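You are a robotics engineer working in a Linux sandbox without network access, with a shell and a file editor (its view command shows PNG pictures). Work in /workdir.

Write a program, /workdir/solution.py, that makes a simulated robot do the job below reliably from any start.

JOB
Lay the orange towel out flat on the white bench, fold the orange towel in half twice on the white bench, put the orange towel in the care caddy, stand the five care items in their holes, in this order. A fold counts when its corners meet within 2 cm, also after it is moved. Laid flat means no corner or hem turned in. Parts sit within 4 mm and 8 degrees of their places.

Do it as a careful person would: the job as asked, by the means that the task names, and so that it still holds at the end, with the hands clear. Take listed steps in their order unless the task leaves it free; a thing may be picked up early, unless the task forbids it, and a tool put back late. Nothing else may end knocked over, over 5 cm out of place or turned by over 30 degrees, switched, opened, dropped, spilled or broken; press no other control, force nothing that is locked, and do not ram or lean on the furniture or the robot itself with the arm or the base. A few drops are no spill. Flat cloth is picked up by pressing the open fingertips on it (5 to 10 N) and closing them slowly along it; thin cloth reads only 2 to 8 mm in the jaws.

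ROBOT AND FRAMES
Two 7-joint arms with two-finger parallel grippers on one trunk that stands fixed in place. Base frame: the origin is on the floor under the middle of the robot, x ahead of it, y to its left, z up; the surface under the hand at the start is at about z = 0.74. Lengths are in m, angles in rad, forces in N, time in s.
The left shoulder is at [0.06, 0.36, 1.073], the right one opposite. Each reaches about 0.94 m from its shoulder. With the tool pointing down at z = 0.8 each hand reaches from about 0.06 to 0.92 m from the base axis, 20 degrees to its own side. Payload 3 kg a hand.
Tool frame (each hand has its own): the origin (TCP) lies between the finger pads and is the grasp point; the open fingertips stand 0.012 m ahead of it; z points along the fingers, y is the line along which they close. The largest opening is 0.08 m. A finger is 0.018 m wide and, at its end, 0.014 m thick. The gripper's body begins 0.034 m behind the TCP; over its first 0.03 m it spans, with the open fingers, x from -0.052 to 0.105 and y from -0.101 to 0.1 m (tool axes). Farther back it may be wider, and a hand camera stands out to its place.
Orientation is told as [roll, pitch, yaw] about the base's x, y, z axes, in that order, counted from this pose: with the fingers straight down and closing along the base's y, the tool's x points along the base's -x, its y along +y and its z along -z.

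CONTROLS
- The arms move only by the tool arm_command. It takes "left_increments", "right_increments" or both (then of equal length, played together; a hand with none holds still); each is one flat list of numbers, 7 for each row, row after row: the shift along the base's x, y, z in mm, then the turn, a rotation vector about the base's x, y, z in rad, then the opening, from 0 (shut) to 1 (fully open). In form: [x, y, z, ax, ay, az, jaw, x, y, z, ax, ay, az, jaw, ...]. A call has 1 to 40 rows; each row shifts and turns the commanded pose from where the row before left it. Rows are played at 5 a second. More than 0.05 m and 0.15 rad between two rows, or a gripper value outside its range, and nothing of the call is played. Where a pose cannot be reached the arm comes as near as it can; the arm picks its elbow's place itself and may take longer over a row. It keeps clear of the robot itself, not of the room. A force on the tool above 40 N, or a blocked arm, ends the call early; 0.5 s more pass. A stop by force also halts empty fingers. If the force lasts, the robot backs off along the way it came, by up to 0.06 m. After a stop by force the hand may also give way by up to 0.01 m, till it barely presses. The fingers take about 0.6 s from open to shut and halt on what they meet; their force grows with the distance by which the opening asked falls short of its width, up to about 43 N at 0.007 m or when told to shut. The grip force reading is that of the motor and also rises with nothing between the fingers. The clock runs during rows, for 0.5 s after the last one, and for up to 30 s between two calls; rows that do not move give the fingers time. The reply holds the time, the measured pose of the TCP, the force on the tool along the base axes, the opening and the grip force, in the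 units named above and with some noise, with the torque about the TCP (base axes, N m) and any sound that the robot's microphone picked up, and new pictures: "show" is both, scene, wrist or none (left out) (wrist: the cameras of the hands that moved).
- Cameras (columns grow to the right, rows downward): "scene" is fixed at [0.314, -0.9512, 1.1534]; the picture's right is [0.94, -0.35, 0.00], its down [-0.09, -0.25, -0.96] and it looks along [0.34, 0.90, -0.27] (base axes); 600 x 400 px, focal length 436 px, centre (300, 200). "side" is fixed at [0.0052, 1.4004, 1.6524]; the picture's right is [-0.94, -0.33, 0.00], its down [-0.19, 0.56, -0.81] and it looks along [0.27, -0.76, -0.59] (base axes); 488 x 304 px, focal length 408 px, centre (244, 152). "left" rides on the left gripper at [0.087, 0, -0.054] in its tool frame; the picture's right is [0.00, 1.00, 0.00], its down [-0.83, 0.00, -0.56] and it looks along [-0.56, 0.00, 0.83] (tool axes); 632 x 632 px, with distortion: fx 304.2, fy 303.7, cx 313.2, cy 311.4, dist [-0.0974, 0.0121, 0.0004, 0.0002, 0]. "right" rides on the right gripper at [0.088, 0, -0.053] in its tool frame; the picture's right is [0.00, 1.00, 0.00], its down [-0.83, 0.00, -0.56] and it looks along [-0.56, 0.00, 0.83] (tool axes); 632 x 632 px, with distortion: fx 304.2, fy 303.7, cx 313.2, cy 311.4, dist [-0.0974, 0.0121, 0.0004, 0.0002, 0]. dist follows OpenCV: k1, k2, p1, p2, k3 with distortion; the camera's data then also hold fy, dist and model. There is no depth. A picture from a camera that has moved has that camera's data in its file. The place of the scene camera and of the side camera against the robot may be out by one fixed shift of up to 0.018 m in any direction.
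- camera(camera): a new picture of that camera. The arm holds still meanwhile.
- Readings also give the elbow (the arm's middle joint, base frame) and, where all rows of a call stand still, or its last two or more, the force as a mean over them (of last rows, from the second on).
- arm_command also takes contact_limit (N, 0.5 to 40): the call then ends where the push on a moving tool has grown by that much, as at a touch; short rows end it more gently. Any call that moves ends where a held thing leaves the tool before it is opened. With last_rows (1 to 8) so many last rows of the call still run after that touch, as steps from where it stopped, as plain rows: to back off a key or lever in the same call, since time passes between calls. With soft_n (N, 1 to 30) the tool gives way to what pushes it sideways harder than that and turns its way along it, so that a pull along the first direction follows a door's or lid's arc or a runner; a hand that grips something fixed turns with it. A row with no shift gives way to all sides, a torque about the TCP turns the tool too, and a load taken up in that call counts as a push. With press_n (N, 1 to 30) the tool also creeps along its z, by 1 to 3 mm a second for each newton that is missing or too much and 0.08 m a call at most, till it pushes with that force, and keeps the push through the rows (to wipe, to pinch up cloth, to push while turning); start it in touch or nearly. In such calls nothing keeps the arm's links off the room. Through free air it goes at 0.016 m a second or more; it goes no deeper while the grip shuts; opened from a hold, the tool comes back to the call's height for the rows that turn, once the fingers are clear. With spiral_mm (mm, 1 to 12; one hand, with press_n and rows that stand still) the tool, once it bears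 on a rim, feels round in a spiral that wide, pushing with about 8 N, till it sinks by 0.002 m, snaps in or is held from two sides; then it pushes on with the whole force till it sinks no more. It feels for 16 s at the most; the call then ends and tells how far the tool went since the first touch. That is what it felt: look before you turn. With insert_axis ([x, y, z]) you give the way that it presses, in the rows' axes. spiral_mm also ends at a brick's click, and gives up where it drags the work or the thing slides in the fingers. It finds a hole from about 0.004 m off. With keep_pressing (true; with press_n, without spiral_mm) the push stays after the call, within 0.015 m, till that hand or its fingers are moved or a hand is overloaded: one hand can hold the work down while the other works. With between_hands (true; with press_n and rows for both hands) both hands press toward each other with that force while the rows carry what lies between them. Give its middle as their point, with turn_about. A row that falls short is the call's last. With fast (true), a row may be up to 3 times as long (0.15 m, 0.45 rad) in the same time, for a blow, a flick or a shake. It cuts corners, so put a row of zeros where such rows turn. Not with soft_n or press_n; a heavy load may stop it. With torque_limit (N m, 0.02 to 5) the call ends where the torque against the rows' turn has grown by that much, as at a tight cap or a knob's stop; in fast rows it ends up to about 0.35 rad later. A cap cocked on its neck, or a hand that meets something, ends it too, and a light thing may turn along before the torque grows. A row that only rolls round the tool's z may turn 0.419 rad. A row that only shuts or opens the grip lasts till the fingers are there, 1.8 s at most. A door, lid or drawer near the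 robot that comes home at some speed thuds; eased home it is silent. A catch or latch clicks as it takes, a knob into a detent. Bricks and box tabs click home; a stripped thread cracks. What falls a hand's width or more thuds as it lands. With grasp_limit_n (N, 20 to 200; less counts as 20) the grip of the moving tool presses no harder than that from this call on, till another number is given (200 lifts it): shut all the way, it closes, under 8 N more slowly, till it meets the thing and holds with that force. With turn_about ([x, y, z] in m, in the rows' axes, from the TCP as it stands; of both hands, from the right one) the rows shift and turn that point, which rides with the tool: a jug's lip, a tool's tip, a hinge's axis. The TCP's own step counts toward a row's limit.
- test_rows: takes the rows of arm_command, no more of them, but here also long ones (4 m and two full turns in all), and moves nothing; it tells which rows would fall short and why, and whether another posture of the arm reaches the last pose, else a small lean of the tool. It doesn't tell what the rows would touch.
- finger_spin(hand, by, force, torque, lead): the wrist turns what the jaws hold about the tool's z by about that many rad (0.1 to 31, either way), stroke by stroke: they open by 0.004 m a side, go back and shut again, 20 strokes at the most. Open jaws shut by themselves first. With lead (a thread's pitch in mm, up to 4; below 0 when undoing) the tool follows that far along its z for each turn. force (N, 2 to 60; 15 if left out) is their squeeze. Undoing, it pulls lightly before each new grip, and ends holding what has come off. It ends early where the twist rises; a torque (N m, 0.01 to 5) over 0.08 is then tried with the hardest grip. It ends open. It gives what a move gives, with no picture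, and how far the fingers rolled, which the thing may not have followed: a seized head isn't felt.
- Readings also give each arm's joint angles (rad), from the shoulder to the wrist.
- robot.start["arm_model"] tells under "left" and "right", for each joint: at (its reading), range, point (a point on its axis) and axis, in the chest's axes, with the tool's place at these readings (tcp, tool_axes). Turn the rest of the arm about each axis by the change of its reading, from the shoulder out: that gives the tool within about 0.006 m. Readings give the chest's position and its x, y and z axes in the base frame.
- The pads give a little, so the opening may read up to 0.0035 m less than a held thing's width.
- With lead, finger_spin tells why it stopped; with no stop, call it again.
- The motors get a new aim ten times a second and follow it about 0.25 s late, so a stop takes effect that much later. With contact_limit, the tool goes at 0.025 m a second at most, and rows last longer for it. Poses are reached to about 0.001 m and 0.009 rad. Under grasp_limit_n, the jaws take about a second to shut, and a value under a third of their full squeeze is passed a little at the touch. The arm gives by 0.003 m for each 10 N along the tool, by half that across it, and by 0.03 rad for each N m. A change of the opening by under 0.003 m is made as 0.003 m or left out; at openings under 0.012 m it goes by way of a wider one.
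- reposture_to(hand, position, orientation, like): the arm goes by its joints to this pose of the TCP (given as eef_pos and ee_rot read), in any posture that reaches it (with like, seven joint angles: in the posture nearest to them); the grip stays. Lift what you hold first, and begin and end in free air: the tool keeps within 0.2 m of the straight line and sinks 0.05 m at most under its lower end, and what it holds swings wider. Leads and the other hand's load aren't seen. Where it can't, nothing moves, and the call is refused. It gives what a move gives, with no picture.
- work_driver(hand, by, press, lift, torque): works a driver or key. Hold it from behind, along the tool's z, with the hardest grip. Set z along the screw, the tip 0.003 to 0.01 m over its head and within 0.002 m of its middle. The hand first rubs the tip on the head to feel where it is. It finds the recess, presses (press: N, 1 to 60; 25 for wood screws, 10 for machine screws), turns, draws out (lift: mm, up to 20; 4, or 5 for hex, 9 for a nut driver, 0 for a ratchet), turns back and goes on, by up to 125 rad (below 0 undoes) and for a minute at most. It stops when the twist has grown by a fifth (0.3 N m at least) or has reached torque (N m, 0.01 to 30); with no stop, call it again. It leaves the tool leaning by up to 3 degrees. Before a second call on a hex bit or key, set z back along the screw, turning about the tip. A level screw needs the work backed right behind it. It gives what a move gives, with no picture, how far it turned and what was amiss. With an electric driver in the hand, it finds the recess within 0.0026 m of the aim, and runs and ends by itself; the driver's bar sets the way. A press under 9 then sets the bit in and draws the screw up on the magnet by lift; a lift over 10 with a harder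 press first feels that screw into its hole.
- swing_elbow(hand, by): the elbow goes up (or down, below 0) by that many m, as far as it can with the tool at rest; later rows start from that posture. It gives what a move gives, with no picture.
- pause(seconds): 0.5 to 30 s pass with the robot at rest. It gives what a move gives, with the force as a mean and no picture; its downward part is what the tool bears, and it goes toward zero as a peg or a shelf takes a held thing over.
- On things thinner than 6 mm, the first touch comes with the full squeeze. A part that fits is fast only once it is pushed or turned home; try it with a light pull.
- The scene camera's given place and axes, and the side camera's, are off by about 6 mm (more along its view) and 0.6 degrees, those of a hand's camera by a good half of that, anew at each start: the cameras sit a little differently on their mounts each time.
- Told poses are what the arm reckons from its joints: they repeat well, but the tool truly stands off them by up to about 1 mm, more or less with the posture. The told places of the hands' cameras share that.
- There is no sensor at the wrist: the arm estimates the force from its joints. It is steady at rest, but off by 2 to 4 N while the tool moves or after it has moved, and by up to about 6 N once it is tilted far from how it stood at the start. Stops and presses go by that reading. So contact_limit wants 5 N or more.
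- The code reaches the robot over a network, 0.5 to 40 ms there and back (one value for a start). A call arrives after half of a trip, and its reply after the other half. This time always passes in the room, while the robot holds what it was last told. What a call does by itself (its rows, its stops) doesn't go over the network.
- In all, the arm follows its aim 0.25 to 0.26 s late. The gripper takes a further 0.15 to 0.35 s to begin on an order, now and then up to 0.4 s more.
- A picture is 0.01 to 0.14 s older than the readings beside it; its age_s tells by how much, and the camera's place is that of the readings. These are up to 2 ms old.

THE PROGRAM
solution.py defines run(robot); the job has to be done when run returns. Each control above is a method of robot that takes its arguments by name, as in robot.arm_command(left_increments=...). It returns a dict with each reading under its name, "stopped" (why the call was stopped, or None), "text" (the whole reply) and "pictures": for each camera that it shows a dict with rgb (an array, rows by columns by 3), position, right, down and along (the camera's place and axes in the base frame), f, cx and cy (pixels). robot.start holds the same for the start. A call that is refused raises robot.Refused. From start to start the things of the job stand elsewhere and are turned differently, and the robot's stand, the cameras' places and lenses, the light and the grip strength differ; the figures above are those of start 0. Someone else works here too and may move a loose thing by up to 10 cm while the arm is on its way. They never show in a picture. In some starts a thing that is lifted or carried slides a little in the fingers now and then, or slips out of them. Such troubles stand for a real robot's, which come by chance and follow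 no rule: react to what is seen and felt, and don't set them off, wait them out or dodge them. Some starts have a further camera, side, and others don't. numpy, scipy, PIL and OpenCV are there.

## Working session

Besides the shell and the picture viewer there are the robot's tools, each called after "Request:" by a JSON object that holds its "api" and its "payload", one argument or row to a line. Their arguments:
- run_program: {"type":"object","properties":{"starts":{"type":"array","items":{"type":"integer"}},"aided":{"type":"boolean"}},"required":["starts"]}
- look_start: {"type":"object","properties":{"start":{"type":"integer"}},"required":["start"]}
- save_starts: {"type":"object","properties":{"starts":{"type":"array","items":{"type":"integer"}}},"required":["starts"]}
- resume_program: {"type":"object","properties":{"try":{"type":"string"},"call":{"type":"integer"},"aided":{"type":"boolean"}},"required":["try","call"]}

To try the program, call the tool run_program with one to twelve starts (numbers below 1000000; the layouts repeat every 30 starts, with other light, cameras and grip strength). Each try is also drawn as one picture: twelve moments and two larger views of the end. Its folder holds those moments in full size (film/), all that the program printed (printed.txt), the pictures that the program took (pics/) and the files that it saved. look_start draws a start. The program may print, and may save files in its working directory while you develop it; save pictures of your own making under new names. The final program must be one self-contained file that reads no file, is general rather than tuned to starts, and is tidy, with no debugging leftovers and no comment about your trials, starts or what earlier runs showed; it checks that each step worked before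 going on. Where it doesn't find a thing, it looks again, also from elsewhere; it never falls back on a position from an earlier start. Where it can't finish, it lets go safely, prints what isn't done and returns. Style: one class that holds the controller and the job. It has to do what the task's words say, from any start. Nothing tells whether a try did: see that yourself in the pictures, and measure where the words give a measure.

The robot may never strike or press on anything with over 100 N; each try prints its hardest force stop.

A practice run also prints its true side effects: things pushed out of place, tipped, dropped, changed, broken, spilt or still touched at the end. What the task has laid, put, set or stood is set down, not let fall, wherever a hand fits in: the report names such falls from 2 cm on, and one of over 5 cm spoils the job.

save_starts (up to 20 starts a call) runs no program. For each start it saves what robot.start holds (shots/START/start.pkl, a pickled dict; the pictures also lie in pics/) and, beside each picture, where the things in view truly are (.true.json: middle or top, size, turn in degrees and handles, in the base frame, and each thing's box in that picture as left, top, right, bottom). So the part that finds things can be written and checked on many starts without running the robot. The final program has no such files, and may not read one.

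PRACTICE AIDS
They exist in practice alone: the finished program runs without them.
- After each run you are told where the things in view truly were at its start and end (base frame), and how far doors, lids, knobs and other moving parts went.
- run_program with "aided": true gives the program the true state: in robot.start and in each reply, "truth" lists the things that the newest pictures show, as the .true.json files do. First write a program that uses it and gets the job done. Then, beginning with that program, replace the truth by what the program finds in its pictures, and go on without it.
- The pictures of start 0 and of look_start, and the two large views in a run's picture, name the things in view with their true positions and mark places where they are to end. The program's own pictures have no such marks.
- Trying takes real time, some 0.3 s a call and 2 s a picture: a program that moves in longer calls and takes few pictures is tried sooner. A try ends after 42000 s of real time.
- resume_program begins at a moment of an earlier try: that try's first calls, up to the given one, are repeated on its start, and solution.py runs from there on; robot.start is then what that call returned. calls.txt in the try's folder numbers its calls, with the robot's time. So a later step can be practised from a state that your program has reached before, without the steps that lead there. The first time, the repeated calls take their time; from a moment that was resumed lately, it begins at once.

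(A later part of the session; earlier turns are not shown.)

View /workdir/v/a.png

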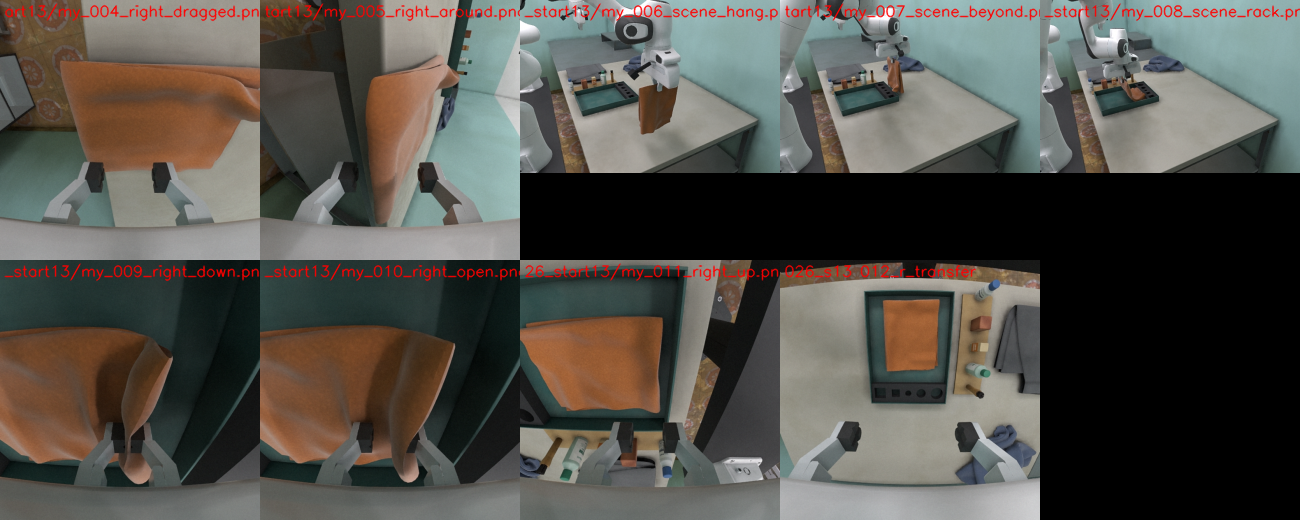

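```bash
cd /workdir/dev; ls; wc -l p*.py; cat p0_head.py p1_motion.py
```

```text
base.py
build.sh
e1.py
e10.py
e11.py
e12.py
e2.py
e3.py
e4.py
e5.py
e6.py
e7.py
e8.py
e9.py
hooks.py
job.py
kin.py
last.sh
lg.py
mem.py
mont.py
old_p2_v1.txt
p0_head.py
p1_motion.py
p2_towel.py
p9_tail.py
seq.py
show.py
t1.py
t2.py
t3.py
util.py
vis.py
   75 p0_head.py
  244 p1_motion.py
  296 p2_towel.py
    7 p9_tail.py
  622 total
"""Lay the orange towel flat, fold it twice, put it in the care caddy, and stand the care items in their holes."""
from itertools import permutations

import cv2
import numpy as np
from scipy.ndimage import gaussian_filter1d
from scipy.spatial.transform import Rotation

HANDS = ("left", "right")
OTHER = {"left": "right", "right": "left"}
SIDE = {"left": 1.0, "right": -1.0}
DOWN = np.diag([-1.0, 1.0, -1.0])       # tool axes with the fingers straight down
OPEN = 0.08                             # widest opening of the jaws
TIP = 0.012                             # fingertips ahead of the TCP
BENCH_Z = 0.74
PIXEL = 0.001                           # cell of the top-down maps

TOWEL_LONG, TOWEL_SHORT = 0.378, 0.27
FROM_CORNER, FROM_HEM = 0.016, 0.012    # where a corner is pinched
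SWEEP = 0.045                           # an opened hand brushes this far over the hem that it held

CADDY_SIZE = (0.316, 0.236)
CADDY_HEIGHT = 0.036


def unit(v):
    v = np.asarray(v, float)
    return v / max(np.linalg.norm(v), 1e-9)


def dist(a, b):
    return float(np.linalg.norm(np.asarray(a) - np.asarray(b)))


def cross(a, b):
    return a[..., 0] * b[..., 1] - a[..., 1] * b[..., 0]


def perp(v):
    return np.array([-v[1], v[0]])


def heading(v):
    return float(np.arctan2(v[1], v[0]))


def toward(angle):
    return np.array([np.cos(angle), np.sin(angle)])


def wrap(angle, period=2 * np.pi):
    return (angle + period / 2) % period - period / 2


def pose(xy, z, yaw=0.0, lean=(0.0, 0.0)):
    """A tool pose: place, the way the fingers lean (a level vector, its length in rad) and yaw."""
    return np.array([xy[0], xy[1], z, lean[0], lean[1], yaw], float)


def axes_of(p):
    return (Rotation.from_rotvec([p[4], -p[3], 0]) * Rotation.from_rotvec([0, 0, p[5]])).as_matrix() @ DOWN


class CaddyJob:
    def __init__(self, robot):
        self.robot = robot
        self.state = dict(robot.start)
        self.jaw = {h: min(self.width(h), OPEN) for h in HANDS}
        self.shoulder = {h: np.add(self.state["chest position"], robot.start["arm_model"][h]["point"][1])
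                         for h in HANDS}
        self.mount = {h: np.zeros(3) for h in HANDS}    # true less told place of a hand camera, in its own axes
        self.twist = {h: 0.0 for h in HANDS}            # yaw of a hand less the heading of the hem that it holds
        self.near_x = self.right_y = None               # edges of the bench
        self.caddy = None

    # ------------------------------------------------------------------ moving

    def call(self, control, **arguments):
        reply = getattr(self.robot, control)(**arguments)
        self.state.update(reply)
        return reply

    def width(self, hand):
        return self.state[hand + "_gripper_width"]

    def azimuth(self, hand, xy):
        return heading(np.asarray(xy[:2]) - self.shoulder[hand][:2])

    def middle_yaw(self, hand, xy):
        """The yaw at which the last joint stands in the middle of its range."""
        return self.azimuth(hand, xy) - SIDE[hand] * np.pi / 4

    def here(self, hand):
        place = np.array(self.state[hand + "_eef_pos"], float)
        axes = Rotation.from_euler("xyz", self.state[hand + "_ee_rot"]).as_matrix() @ DOWN
        lean = unit(axes[:2, 2]) * np.arccos(np.clip(-axes[2, 2], -1, 1))
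        upright = Rotation.from_rotvec([-lean[1], lean[0], 0]).as_matrix() @ axes
        middle = self.middle_yaw(hand, place)
        return pose(place, place[2], middle + wrap(heading(-upright[:2, 0]) - middle), lean)

    def yaw_for(self, hand, xy, closing, like=None):
        """The yaw that closes the jaws along a line: of the two, the one nearer to `like`."""
        like = self.azimuth(hand, xy) if like is None else like
        return like + wrap(heading(closing) - np.pi / 2 - like, np.pi)

    def allowed_yaw(self, hand, xy, yaw):
        middle = self.middle_yaw(hand, xy)
        return float(np.clip(yaw, middle - 2.5, middle + 2.5))

    def stretch(self, hand, xy, z, lean=0.0):
        """Distance from shoulder to wrist with the fingers leaning outward by that angle."""
        out = dist(xy[:2], self.shoulder[hand][:2]) - 0.207 * np.sin(lean) - 0.088 * np.cos(lean)
        up = z - self.shoulder[hand][2] + 0.207 * np.cos(lean) - 0.088 * np.sin(lean)
        return float(np.hypot(out, up))

    def reaches(self, hand, xy):
        """Whether the hand can stand upright on the bench there."""
        return 0.215 < self.stretch(hand, xy, BENCH_Z + TIP) < 0.708

    def aloft(self, hand, xy, z, yaw, lean=0.0):
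        """A pose in the air, leaning as far as the reach needs."""
        limit = 0.675 if z > BENCH_Z + 0.06 else 0.708
        while lean < 0.7 and self.stretch(hand, xy, z, lean) > limit:
            lean += 0.02
        while lean > -0.5 and self.stretch(hand, xy, z, lean) < 0.225:
            lean -= 0.02
        return pose(xy, z, self.allowed_yaw(hand, xy, yaw), lean * toward(self.azimuth(hand, xy)))

    def play(self, rows, **options):
        """Plays rows for one or both hands; False if a call was stopped."""
        for hand in rows:
            rows[hand] = [[*row[:6], min(row[6] / OPEN, 1.0)] for row in rows[hand]]
        for first in range(0, len(next(iter(rows.values()))), 40):
            lists = {h + "_increments": [float(v) for row in rows[h][first:first + 40] for v in row] for h in rows}
            if self.call("arm_command", **lists, **options)["stopped"]:
                return False
        return True

    def move(self, paths, step=0.045, rest=0, **options):
        """Takes hands through equally many poses each, in step; True if they all arrived."""
        rows = {h: [] for h in paths}
        at = {h: self.here(h) for h in paths}
        for goals in zip(*paths.values()):
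            legs = {h: goal - at[h] for h, goal in zip(paths, goals)}
            count = max(max(np.linalg.norm(d[:3]) / step, (np.linalg.norm(d[3:5]) + abs(d[5])) / 0.14)
                        for d in legs.values())
            count = max(int(np.ceil(count)), 1)
            for h, leg in legs.items():
                for _ in range(count):
                    before, at[h] = at[h], at[h] + leg / count
                    turn = Rotation.from_matrix(axes_of(at[h]) @ axes_of(before).T).as_rotvec()
                    rows[h].append([*(1000 * leg[:3] / count), *turn, self.jaw[h]])
        for h in paths:
            rows[h] += [[0] * 6 + [self.jaw[h]]] * rest
        return self.play(rows, **options) and all(
            dist(self.here(h)[:3], at[h][:3]) < 0.01 and dist(self.here(h)[3:], at[h][3:]) < 0.1 for h in paths)

    def go(self, hand, *poses, **options):
        return self.move({hand: poses}, **options)

    def raised(self, hand, by):
        return self.here(hand) + [0, 0, by, 0, 0, 0]

    def travel(self, hand, goal, height=BENCH_Z + 0.18):
        """Up to a safe height, across, and down to the goal."""
        start = self.here(hand)
        over = max(height, min(start[2], goal[2]))
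        poses = [goal]
        if dist(start[:2], goal[:2]) > 0.03:
            poses = [np.r_[p[:2], over, p[3:]] for p in (start, goal) if p[2] < over - 0.005] + poses
        return self.go(hand, *poses)

    def set_jaws(self, hands, opening, rest=1):
        for hand in hands:
            self.jaw[hand] = opening
        self.play({hand: [[0] * 6 + [opening]] * (1 + rest) for hand in hands})

    def park(self, hand):
        """Takes a hand up and to its own side, out of the other's way."""
        self.travel(hand, pose((0.42, 0.30 if hand == "left" else -0.52), 1.1))

    # ------------------------------------------------------------------ seeing

    def snap(self, hand):
        picture = dict(self.call("camera", camera=hand)["pictures"][hand])
        picture["axes"] = np.array([picture["right"], picture["down"], picture["along"]], float)
        picture["position"] = picture["position"] + self.mount[hand] @ picture["axes"]
        picture["lens"] = np.array([[picture["f"], 0, picture["cx"] - 0.5],
                                    [0, picture.get("fy", picture["f"]), picture["cy"] - 0.5], [0, 0, 1]])
        picture["dist"] = np.array(picture.get("dist", np.zeros(5)), float)
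        return picture

    def look_down(self, hand, xy, height):
        """A picture from above, with the point in the middle of the part that the fingers leave free."""
        self.jaw[hand] = OPEN
        self.travel(hand, pose((xy[0] + 0.06, xy[1]), BENCH_Z + height - 0.03, 0.0, (-0.3, 0.0)))
        return self.snap(hand)

    @staticmethod
    def project(picture, points):
        """Pixels of points in the base frame; far outside the picture for those that it cannot show."""
        local = (np.asarray(points, float) - picture["position"]) @ picture["axes"].T
        depth = np.maximum(local[..., 2], 1e-3)
        x, y = local[..., 0] / depth, local[..., 1] / depth
        k1, k2, p1, p2, k3 = picture["dist"]
        r2 = np.minimum(x * x + y * y, 3.5)
        gain = 1 + r2 * (k1 + r2 * (k2 + r2 * k3))
        u = x * gain + 2 * p1 * x * y + p2 * (r2 + 2 * x * x)
        v = y * gain + 2 * p2 * x * y + p1 * (r2 + 2 * y * y)
        lens = picture["lens"]
        return np.stack([lens[0, 0] * u + lens[0, 2], lens[1, 1] * v + lens[1, 2]], -1)

    @staticmethod
    def sight_lines(picture, pixels):
        """Directions of pixels in the camera's axes, at unit depth."""
        flat = cv2.undistortPointsIter(np.array(pixels, float).reshape(-1, 1, 2), picture["lens"], picture["dist"],
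                                       None, None, (cv2.TERM_CRITERIA_COUNT, 30, 0))[:, 0]
        return np.c_[flat, np.ones(len(flat))]

    def top_down(self, picture, low, high, z, image=None):
        """The picture laid on a level plane between two corners: rows run along x, columns along y."""
        x, y = np.meshgrid(np.arange(low[0], high[0], PIXEL), np.arange(low[1], high[1], PIXEL), indexing="ij")
        pixels = self.project(picture, np.stack([x, y, np.full_like(x, z)], -1)).astype(np.float32)
        return cv2.remap(picture["rgb"] if image is None else image, pixels[..., 0], pixels[..., 1], cv2.INTER_LINEAR)

    @staticmethod
    def largest(mask):
        count, labels, stats, _ = cv2.connectedComponentsWithStats(mask.astype(np.uint8))
        return labels == 1 + np.argmax(stats[1:, 4]) if count > 1 else np.zeros(mask.shape, bool)

    @staticmethod
    def opened(mask, size):
        disc = cv2.getStructuringElement(cv2.MORPH_ELLIPSE, (size, size))
        return cv2.morphologyEx(mask.astype(np.uint8), cv2.MORPH_OPEN, disc) > 0

    @staticmethod
    def closed(mask, size):
        disc = cv2.getStructuringElement(cv2.MORPH_ELLIPSE, (size, size))
        return cv2.morphologyEx(mask.astype(np.uint8), cv2.MORPH_CLOSE, disc) > 0

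    def calibrate(self, hand, picture):
        """Finds how the camera sits on its mount from where it shows the black pads of the open fingers."""
        value = cv2.GaussianBlur(picture["rgb"], (0, 0), 1).max(2).astype(float)
        pads = []
        for left in (110, 370):
            window = value[350:510, left:left + 160]
            dark, light = np.percentile(window, [5, 50])
            rows, columns = np.nonzero(self.largest(self.opened(window < 0.6 * dark + 0.4 * light, 5)))
            pads.append((left + columns.mean(), 350 + rows.mean(), len(rows)))
        pads = np.array(pads)
        lines = self.sight_lines(picture, pads[:, :2])
        spacing = lines[1, 0] - lines[0, 0]
        fill = pads[:, 2] / spacing ** 2 / (picture["f"] / 304.2) ** 2
        if np.abs(fill / 3400 - 1).max() > 0.1 or abs(lines[1, 1] - lines[0, 1]) > 0.02:
            return False
        self.mount[hand] = 0.094 * np.array([0.0, 0.417, 1.0]) - 0.094 * 0.945 / spacing * lines.mean(0)
        return True

    def find_bench(self, picture):
        """The near and the right edge of the bench top."""
        low = np.array([0.1, -0.85])
        view = cv2.GaussianBlur(self.top_down(picture, low, (0.8, 0.0), BENCH_Z), (0, 0), 1.5).astype(float) + 1
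        value = view.mean(2)
        tint = view / value[..., None]
        pale = (value > 0.8 * np.percentile(value, 85)) & (np.ptp(tint, axis=2) < 0.35)
        white, level = np.median(tint[pale], axis=0), np.median(value[pale])
        top = self.largest(self.opened((np.abs(tint - white).max(2) < 0.09) & (value > 0.62 * level), 15))
        across, along = top.sum(1) > 100, top.sum(0) > 100
        if not (across.any() and along.any()):
            return False
        self.near_x = low[0] + PIXEL * np.percentile(top[:, along].argmax(0), 30)
        self.right_y = low[1] + PIXEL * np.percentile(top[across].argmax(1), 30)
        return True

    def find_caddy(self, picture):
        """Middle and direction of the caddy, from the teal that the picture shows both at its foot and at its rim."""
        low, high = np.array([self.near_x, self.right_y]), (self.near_x + 0.7, self.right_y + 1.0)
        rgb = cv2.GaussianBlur(picture["rgb"], (0, 0), 0.8).astype(float) + 3
        rgb *= 150 / np.median(rgb[:380][rgb[:380].mean(2) > np.percentile(rgb[:380].mean(2), 60)], axis=0)
        teal = (rgb[..., 1] > 1.17 * rgb[..., 0]) & (rgb[..., 1] > 0.85 * rgb[..., 2]) & (rgb[..., 0] < 100)
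        tray = self.closed(self.largest(self.opened(teal, 3)), 5) | self.opened(rgb.max(2) < 75, 3)
        tray[380:] = False
        tray = (255 * tray).astype(np.uint8)
        both = [self.top_down(picture, low, high, BENCH_Z + z, tray) > 127 for z in (0.0, CADDY_HEIGHT)]
        cells = np.argwhere(self.largest(self.opened(self.closed(both[0] & both[1], 9), 15)))
        if len(cells) < 100:
            return False
        middle, sides, angle = cv2.minAreaRect(cells.astype(np.float32))
        if np.abs(PIXEL * np.sort(sides)[::-1] - CADDY_SIZE).max() > 0.015:
            return False
        angle = wrap(np.radians(angle) + (0 if sides[0] > sides[1] else np.pi / 2), np.pi)
        self.caddy = {"middle": low + PIXEL * np.array(middle), "along": toward(angle)}
        return True

    def caddy_point(self, along, across):
        return self.caddy["middle"] + along * self.caddy["along"] + across * perp(self.caddy["along"])

    def wall_y(self):
        """How far the caddy stands out to the right."""
        return min(self.caddy_point(s * CADDY_SIZE[0] / 2, -CADDY_SIZE[1] / 2)[1] for s in (-1, 1))

    def survey(self):
        """Calibrates both hand cameras and finds the bench and the caddy."""
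        self.park("left")
        for xy in ((0.5, -0.27), (0.45, -0.35), (0.55, -0.15)):
            picture = self.look_down("right", xy, 0.5)
            if self.calibrate("right", picture) and self.find_bench(self.snap("right")):
                break
        else:
            raise RuntimeError("the bench was not found")
        self.park("right")
        for dx, dy in ((0.2, 0.55), (0.25, 0.45), (0.15, 0.65), (0.3, 0.35)):
            picture = self.look_down("left", (self.near_x + dx, self.right_y + dy), 0.45)
            if self.calibrate("left", picture) and self.find_caddy(self.snap("left")):
                break
        else:
            raise RuntimeError("the caddy was not found")
        self.park("left")
```

```bash
cd /workdir/dev; cat p2_towel.py
```

```text
    # ------------------------------------------------------------------ the towel in pictures

    def outline(self, picture, around=None, radius=1.0):
        """The towel's outline on the bench as points a millimetre apart, or None."""
        low = np.array([self.near_x + 0.003, self.right_y + 0.003])
        high = np.array([self.near_x + 0.77, self.caddy["middle"][1] + 0.1])
        if around is not None:
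            low, high = np.maximum(low, around - radius), np.minimum(high, around + radius)
        if (high - low).min() < 0.01:
            return None
        view = self.top_down(picture, low, high, BENCH_Z + 0.002).astype(np.float32) + 4
        red, green, blue = cv2.GaussianBlur(view, (0, 0), 0.7).transpose(2, 0, 1)
        cloth = self.largest(self.opened((red > 1.25 * green) & (red > 1.55 * blue) & (green > 0.9 * blue), 3))
        if cloth.sum() < 400:
            return None
        contours = cv2.findContours(cloth.astype(np.uint8), cv2.RETR_EXTERNAL, cv2.CHAIN_APPROX_NONE)[0]
        points = gaussian_filter1d(low + PIXEL * max(contours, key=len)[:, 0, ::-1], 1.5, axis=0, mode="wrap")
        points = np.vstack([points, points[:1]])
        run = np.r_[0, np.cumsum(np.linalg.norm(np.diff(points, axis=0), axis=1))]
        marks = np.arange(0, run[-1], 0.001)
        points = np.c_[np.interp(marks, run, points[:, 0]), np.interp(marks, run, points[:, 1])]
        return points if cross(points, np.roll(points, -1, 0)).sum() > 0 else points[::-1]

    @staticmethod
    def tip_at(outline, index):
        """Describes the outline at a vertex: the two edges that meet there, and how much like a bare corner it is."""
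        edges = []
        for way in (1, -1):
            points = outline[(index + way * np.arange(400)) % len(outline)]
            middle = points[6:38].mean(0)
            direction = np.linalg.svd(points[6:38] - middle, full_matrices=False)[2][0]
            direction *= np.sign(direction @ (middle - points[0]))
            length = 20
            while length < 390 and np.abs(cross(points[5:length + 5] - points[5], unit(
                    points[length + 4] - points[5]))).max() < 0.0018 + 2e-5 * length:
                length += 3
            edges.append((middle, direction, length / 1000))
        (m1, d1, l1), (m2, d2, l2) = edges
        angle = np.degrees(np.arccos(np.clip(d1 @ d2, -1, 1)))
        point = m1 + d1 * cross(m2 - m1, d2) / cross(d1, d2) if 40 < angle < 140 else outline[index]
        blunt = np.linalg.norm(outline - point, axis=1).min()
        fault = abs(angle - 90) / 8 + max(blunt - 0.003, 0) / 0.002 + max(0.06 - min(l1, l2), 0) / 0.02
        if blunt > 0.005:
            point = outline[index]
        return {"index": index, "point": point, "edges": (d1, d2), "lengths": (l1, l2), "inward": unit(d1 + d2), "angle": angle,
                "fault": fault, "clean": fault < 1.6}

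    def tips(self, outline):
        """All places where the outline turns sharply outward."""
        ahead, behind = np.roll(outline, -16, 0) - outline, outline - np.roll(outline, 16, 0)
        turn = np.arctan2(cross(behind, ahead), (behind * ahead).sum(1))
        peak = np.max([np.roll(turn, k) for k in range(-18, 19)], axis=0)
        return [self.tip_at(outline, i) for i in np.flatnonzero((turn >= peak) & (turn > 0.6))]

    def look_at_towel(self, hand="right"):
        """The whole outline from above, looking from other places if it isn't seen."""
        near, left = self.place_for_towel()
        middle = np.array([near + 0.18, left - 0.21] if hand == "right" else [near + 0.1, left - 0.06])
        for shift in ((0.0, 0.0), (0.12, 0.0), (0.03, 0.15)):
            outline = self.outline(self.look_down(hand, middle + shift, 0.5 if hand == "right" else 0.4))
            if outline is not None:
                return outline
        raise RuntimeError("the towel was not found")

    def place_for_towel(self):
        """Where the near hem and the left edge of the flat towel go: on the bench, and in reach of both hands."""
        left = self.wall_y() - min(0.04, 0.55 * (self.wall_y() - self.right_y - TOWEL_LONG))
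        near = self.near_x + 0.015
        while self.stretch("right", (near, left - TOWEL_LONG + FROM_CORNER), BENCH_Z + TIP) < 0.235:
            near += 0.005
        return near, left

    def flat_corners(self, outline):
        """The four corners if the towel lies flat with nothing turned in, else None."""
        corners = [tip for tip in self.tips(outline) if tip["angle"] < 125]
        area = cross(outline, np.roll(outline, -1, 0)).sum() / 2
        if len(corners) != 4 or area < 0.95 * TOWEL_LONG * TOWEL_SHORT or not all(c["clean"] for c in corners):
            return None
        return corners

    def best_hem(self, outline):
        """The ends of the long hem that suits the two hands best, or None."""
        tips = [tip for tip in self.tips(outline) if tip["angle"] > 68]
        best, best_score = None, -np.inf
        for first, second in permutations(tips, 2):
            chord = second["point"] - first["point"]
            arc = np.roll(outline, -first["index"], 0)[:(second["index"] - first["index"]) % len(outline)]
            length = np.linalg.norm(chord)
            least = TOWEL_LONG - (0.03 if first["clean"] and second["clean"] else 0.09)
            if not least < length < TOWEL_LONG + 0.02 or np.abs(cross(arc - arc[0], unit(chord))).max() > 0.03:
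                continue
            ends = dict(zip(HANDS, (second, first) if chord[1] > 0 else (first, second)))
            score = 40 * length - sum(min(tip["fault"], 3) for tip in (first, second))
            if score > best_score and abs(unit(chord)[1]) > 0.6 and all(
                    self.can_pinch(h, *self.grip_at(ends[h], ends[OTHER[h]]["point"])) for h in HANDS):
                best, best_score = ends, score
        return best

    # ------------------------------------------------------------------ handling cloth

    def holds_cloth(self, hand):
        return self.jaw[hand] == 0 and self.width(hand) > 0.0012

    @staticmethod
    def grip_at(tip, partner=None):
        """Where to pinch a tip, and the line that the jaws then close on: a hem, or the middle of a narrow tip."""
        if tip["angle"] < 68:
            return tip["point"] + 0.028 * tip["inward"], tip["inward"]
        merits = tip["lengths"] if partner is None else [edge @ (partner - tip["point"]) for edge in tip["edges"]]
        along = tip["edges"][int(np.argmax(merits))]
        inside = perp(along) * np.sign(perp(along) @ tip["inward"])
        return tip["point"] + FROM_CORNER * along + FROM_HEM * inside, along

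    def can_pinch(self, hand, spot, along):
        """Whether the hand gets there, with both fingers on the bench and clear of the caddy."""
        for side in (-1, 1):
            finger = spot + side * 0.027 * perp(along)
            offset = finger - self.caddy["middle"]
            local = np.abs([offset @ self.caddy["along"], cross(self.caddy["along"], offset)])
            if (local < np.divide(CADDY_SIZE, 2) + 0.016).all():
                return False
        return self.reaches(hand, spot) and spot[0] > self.near_x + 0.005 and spot[1] > self.right_y + 0.005

    def facing(self, hand, xy, along):
        """The yaw at which the hem in a hand's jaws runs that way."""
        middle = self.middle_yaw(hand, xy)
        return self.allowed_yaw(hand, xy, middle + wrap(heading(along) + self.twist[hand] - middle))

    def hover(self, hand, spot, along):
        self.twist[hand] = 0.0 if abs(wrap(heading(along) - self.middle_yaw(hand, spot))) < 2.3 else np.pi
        self.jaw[hand] = 0.04
        return self.travel(hand, self.aloft(hand, spot, BENCH_Z + 0.1, self.facing(hand, spot, along)), BENCH_Z + 0.15)

    def pinch(self, hand, spot, opening=0.04):
        """Presses the open fingertips on the cloth, closes them slowly along it and lifts it a little."""
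        self.jaw[hand] = opening
        yaw = self.here(hand)[5]
        if not self.go(hand, pose(spot, BENCH_Z + 0.055, yaw), pose(spot, BENCH_Z + TIP + 0.011, yaw), step=0.02):
            self.let_go([hand])
            return False
        steps = [opening] * 4 + list(np.linspace(opening, 0.008, 4)[1:])
        self.play({hand: [[0] * 6 + [gap] for gap in steps]}, press_n=5)
        self.set_jaws([hand], 0.0)
        self.go(hand, self.raised(hand, 0.02), step=0.01, rest=1)
        if not self.holds_cloth(hand):
            self.let_go([hand])
        return self.holds_cloth(hand)

    def let_go(self, hands):
        self.set_jaws(hands, 0.045)
        self.move({h: [self.aloft(h, self.here(h), self.here(h)[2] + 0.09, self.here(h)[5])] for h in hands}, step=0.03)

    def take_tip(self, hand, tip, partner=None):
        """Pinches the cloth at a tip of its outline, after a close look to see that the tip is still there."""
        spot, along = self.grip_at(tip, partner)
        if not self.hover(hand, spot, along):
            return False
        for deeper in (0.0, 0.008, 0.018):
            outline = self.outline(self.snap(hand), tip["point"], 0.08)
            if outline is None or np.linalg.norm(outline - tip["point"], axis=1).min() > 0.03:
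                return False
            for seen in self.tips(outline):
                if (dist(seen["point"], tip["point"]) < 0.02 and seen["inward"] @ tip["inward"] > 0.95
                        and max(seen["fault"], tip["fault"]) < 3):
                    spot, tip = spot + seen["point"] - tip["point"], dict(tip, point=seen["point"])
                    break
            at = spot + deeper * tip["inward"]
            if self.can_pinch(hand, at, along) and self.pinch(hand, at):
                return True
        return False

    def shake(self, hands):
        """Shakes the hanging towel out, so that bent hems and corners fall straight, and lets it come to rest."""
        strokes = [-70, 0] + [140, 0, -140, 0] * 2 + [120, 0, -80, 0, 30] + [0] * 14
        self.play({h: [[dx, 0, 0, 0, 0, 0, 0] for dx in strokes] for h in hands}, fast=True)
        return all(self.holds_cloth(h) for h in hands)

    def put_down(self):
        """Lowers whatever cloth the hands still hold on the free part of the bench, and lets go."""
        near, left = self.place_for_towel()
        hands = [h for h in HANDS if self.jaw[h] == 0]
        spots = {"left": (near + 0.05, left - 0.05), "right": (near + 0.05, left - 0.3)}
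        high = [h for h in hands if self.holds_cloth(h)]
        if any(self.here(h)[2] > BENCH_Z + 0.06 for h in high):
            self.move({h: [self.aloft(h, spots[h], BENCH_Z + 0.035, self.here(h)[5])] for h in high}, step=0.03)
        if hands:
            self.let_go(hands)

    def trail(self, length):
        """The right hand lets the towel hang and draws it out so that its lowest corner lies before the left hand."""
        near, left = self.place_for_towel()
        start = np.array([near - 0.01, left - 0.06])
        way = unit((0.42, self.right_y + 0.06 - start[1]))
        end = start + (length + 0.05) * way
        yaw = self.facing("right", end, -way)
        top = BENCH_Z + 0.54
        if not (self.go("right", self.aloft("right", self.here("right"), top - 0.1, self.here("right")[5]),
                        self.aloft("right", (0.5, left - 0.19), top, yaw)) and self.shake(["right"])):
            return False
        path = [(start, top - 0.02), (start, BENCH_Z + TIP + length + 0.02), (end, BENCH_Z + 0.04)]
        return self.go("right", *[self.aloft("right", xy, z, yaw) for xy, z in path],
                       step=0.03) and self.holds_cloth("right")

    def spread(self, span, drop, way=-1, height=0.035):
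        """Both hands lift the towel `span` apart so that it hangs by `drop`, shake it out and lay it along x."""
        near, left = self.place_for_towel()
        y = {"left": left - FROM_CORNER, "right": left - FROM_CORNER - span}
        end = near + (SWEEP if way < 0 else TOWEL_SHORT - SWEEP)
        start = max(end - way * (drop + 0.06), 0.29)

        def carry(*points, **options):
            return self.move({h: [self.aloft(h, (x, y[h]), BENCH_Z + z, self.facing(h, (end, y[h]), (0, -SIDE[h])))
                                  for x, z in points] for h in HANDS}, **options)

        self.move({h: [self.aloft(h, self.here(h), BENCH_Z + 0.15, self.here(h)[5])] for h in HANDS})
        if not (carry((0.47, drop + 0.12)) and self.shake(HANDS)):
            return False
        carry((start, drop + 0.09), (start, drop + 0.04), step=0.03, rest=4)
        return carry((end - way * 0.02, 0.04), (end, height), step=0.025) and all(self.holds_cloth(h) for h in HANDS)

    def sweep_off(self, hands, way):
        """Opens the hands on the bench and brushes the hem that stood between their fingers down flat."""
        self.set_jaws(hands, 0.025)
        ends = {h: self.here(h)[:2] + SWEEP * np.asarray(way) for h in hands}
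        self.move({h: [self.aloft(h, ends[h], BENCH_Z + z, self.here(h)[5]) for z in (TIP + 0.0035, 0.05, 0.1)]
                   for h in hands}, step=0.012)

    def lay_by_hem(self, span, way):
        if self.spread(span, TOWEL_SHORT - 0.015, way, TIP + 0.005):
            self.sweep_off(HANDS, (way, 0))

    def long_hem_end(self, outline):
        """The tip at the other end of the long hem that starts in the left hand, or None."""
        anchor = self.here("left")[:2]
        best, best_score = None, -np.inf
        for tip in self.tips(outline):
            offset = anchor - tip["point"]
            length = np.linalg.norm(offset)
            if (tip["angle"] > 60 and TOWEL_LONG - 0.11 < length < TOWEL_LONG and offset[0] < -0.1 and offset[1] > 0.17
                    and max(edge @ unit(offset) for edge in tip["edges"]) > np.cos(0.35)
                    and self.can_pinch("right", *self.grip_at(tip, anchor))):
                score = 40 * length - min(tip["fault"], 3)
                if score > best_score:
                    best, best_score = tip, score
        return best

    def open_out(self, outline):
        """From any heap: the right hand draws a corner out for the left, and then finds the long hem's other end."""
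        middle = outline.mean(0)
        tips = [tip for tip in self.tips(outline) if self.can_pinch("right", *self.grip_at(tip))]
        tips.sort(key=lambda tip: min(tip["fault"], 3) - 15 * dist(tip["point"], middle))
        if not any(self.take_tip("right", tip) for tip in tips[:2]):
            return
        length = 0.44
        for _ in range(2):
            if not self.trail(length):
                return
            held = self.here("right")[:2]
            tips = self.tips(self.look_at_towel("left"))
            length = max(dist(tip["point"], held) for tip in tips)
            tips = [tip for tip in tips if dist(tip["point"], held) > length - 0.07
                    and self.can_pinch("left", *self.grip_at(tip, held))]
            if tips:
                break
            self.park("left")
        else:
            return
        tip = min(tips, key=lambda tip: min(tip["fault"], 4) - 40 * dist(tip["point"], held))
        if not self.take_tip("left", tip, held) or not self.spread(min(dist(self.here("left")[:2], held), 0.41), 0.25):
            return
        self.let_go(["right"])
        tip = self.long_hem_end(self.look_at_towel())
        if tip is not None and self.take_tip("right", tip, self.here("left")[:2]):
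            self.lay_by_hem(dist(self.here("left")[:3], self.here("right")[:3]), -1)

    def lay_flat(self):
        relaid = 0
        for _ in range(10):
            self.put_down()
            self.park("left")
            outline = self.look_at_towel()
            corners = self.flat_corners(outline)
            if corners:
                return corners
            ends = self.best_hem(outline) if relaid < 4 else None
            if ends is None:
                relaid = 0
                self.open_out(outline)
            elif all(self.take_tip(h, ends[h], ends[OTHER[h]]["point"]) for h in HANDS[::-1]):
                span = dist(self.here("left")[:2], self.here("right")[:2])
                if all(tip["clean"] for tip in ends.values()):
                    span = TOWEL_LONG - 2 * FROM_CORNER
                self.lay_by_hem(span, 1 if relaid % 2 else -1)
                relaid += 1
        raise RuntimeError("the towel could not be laid flat")
```

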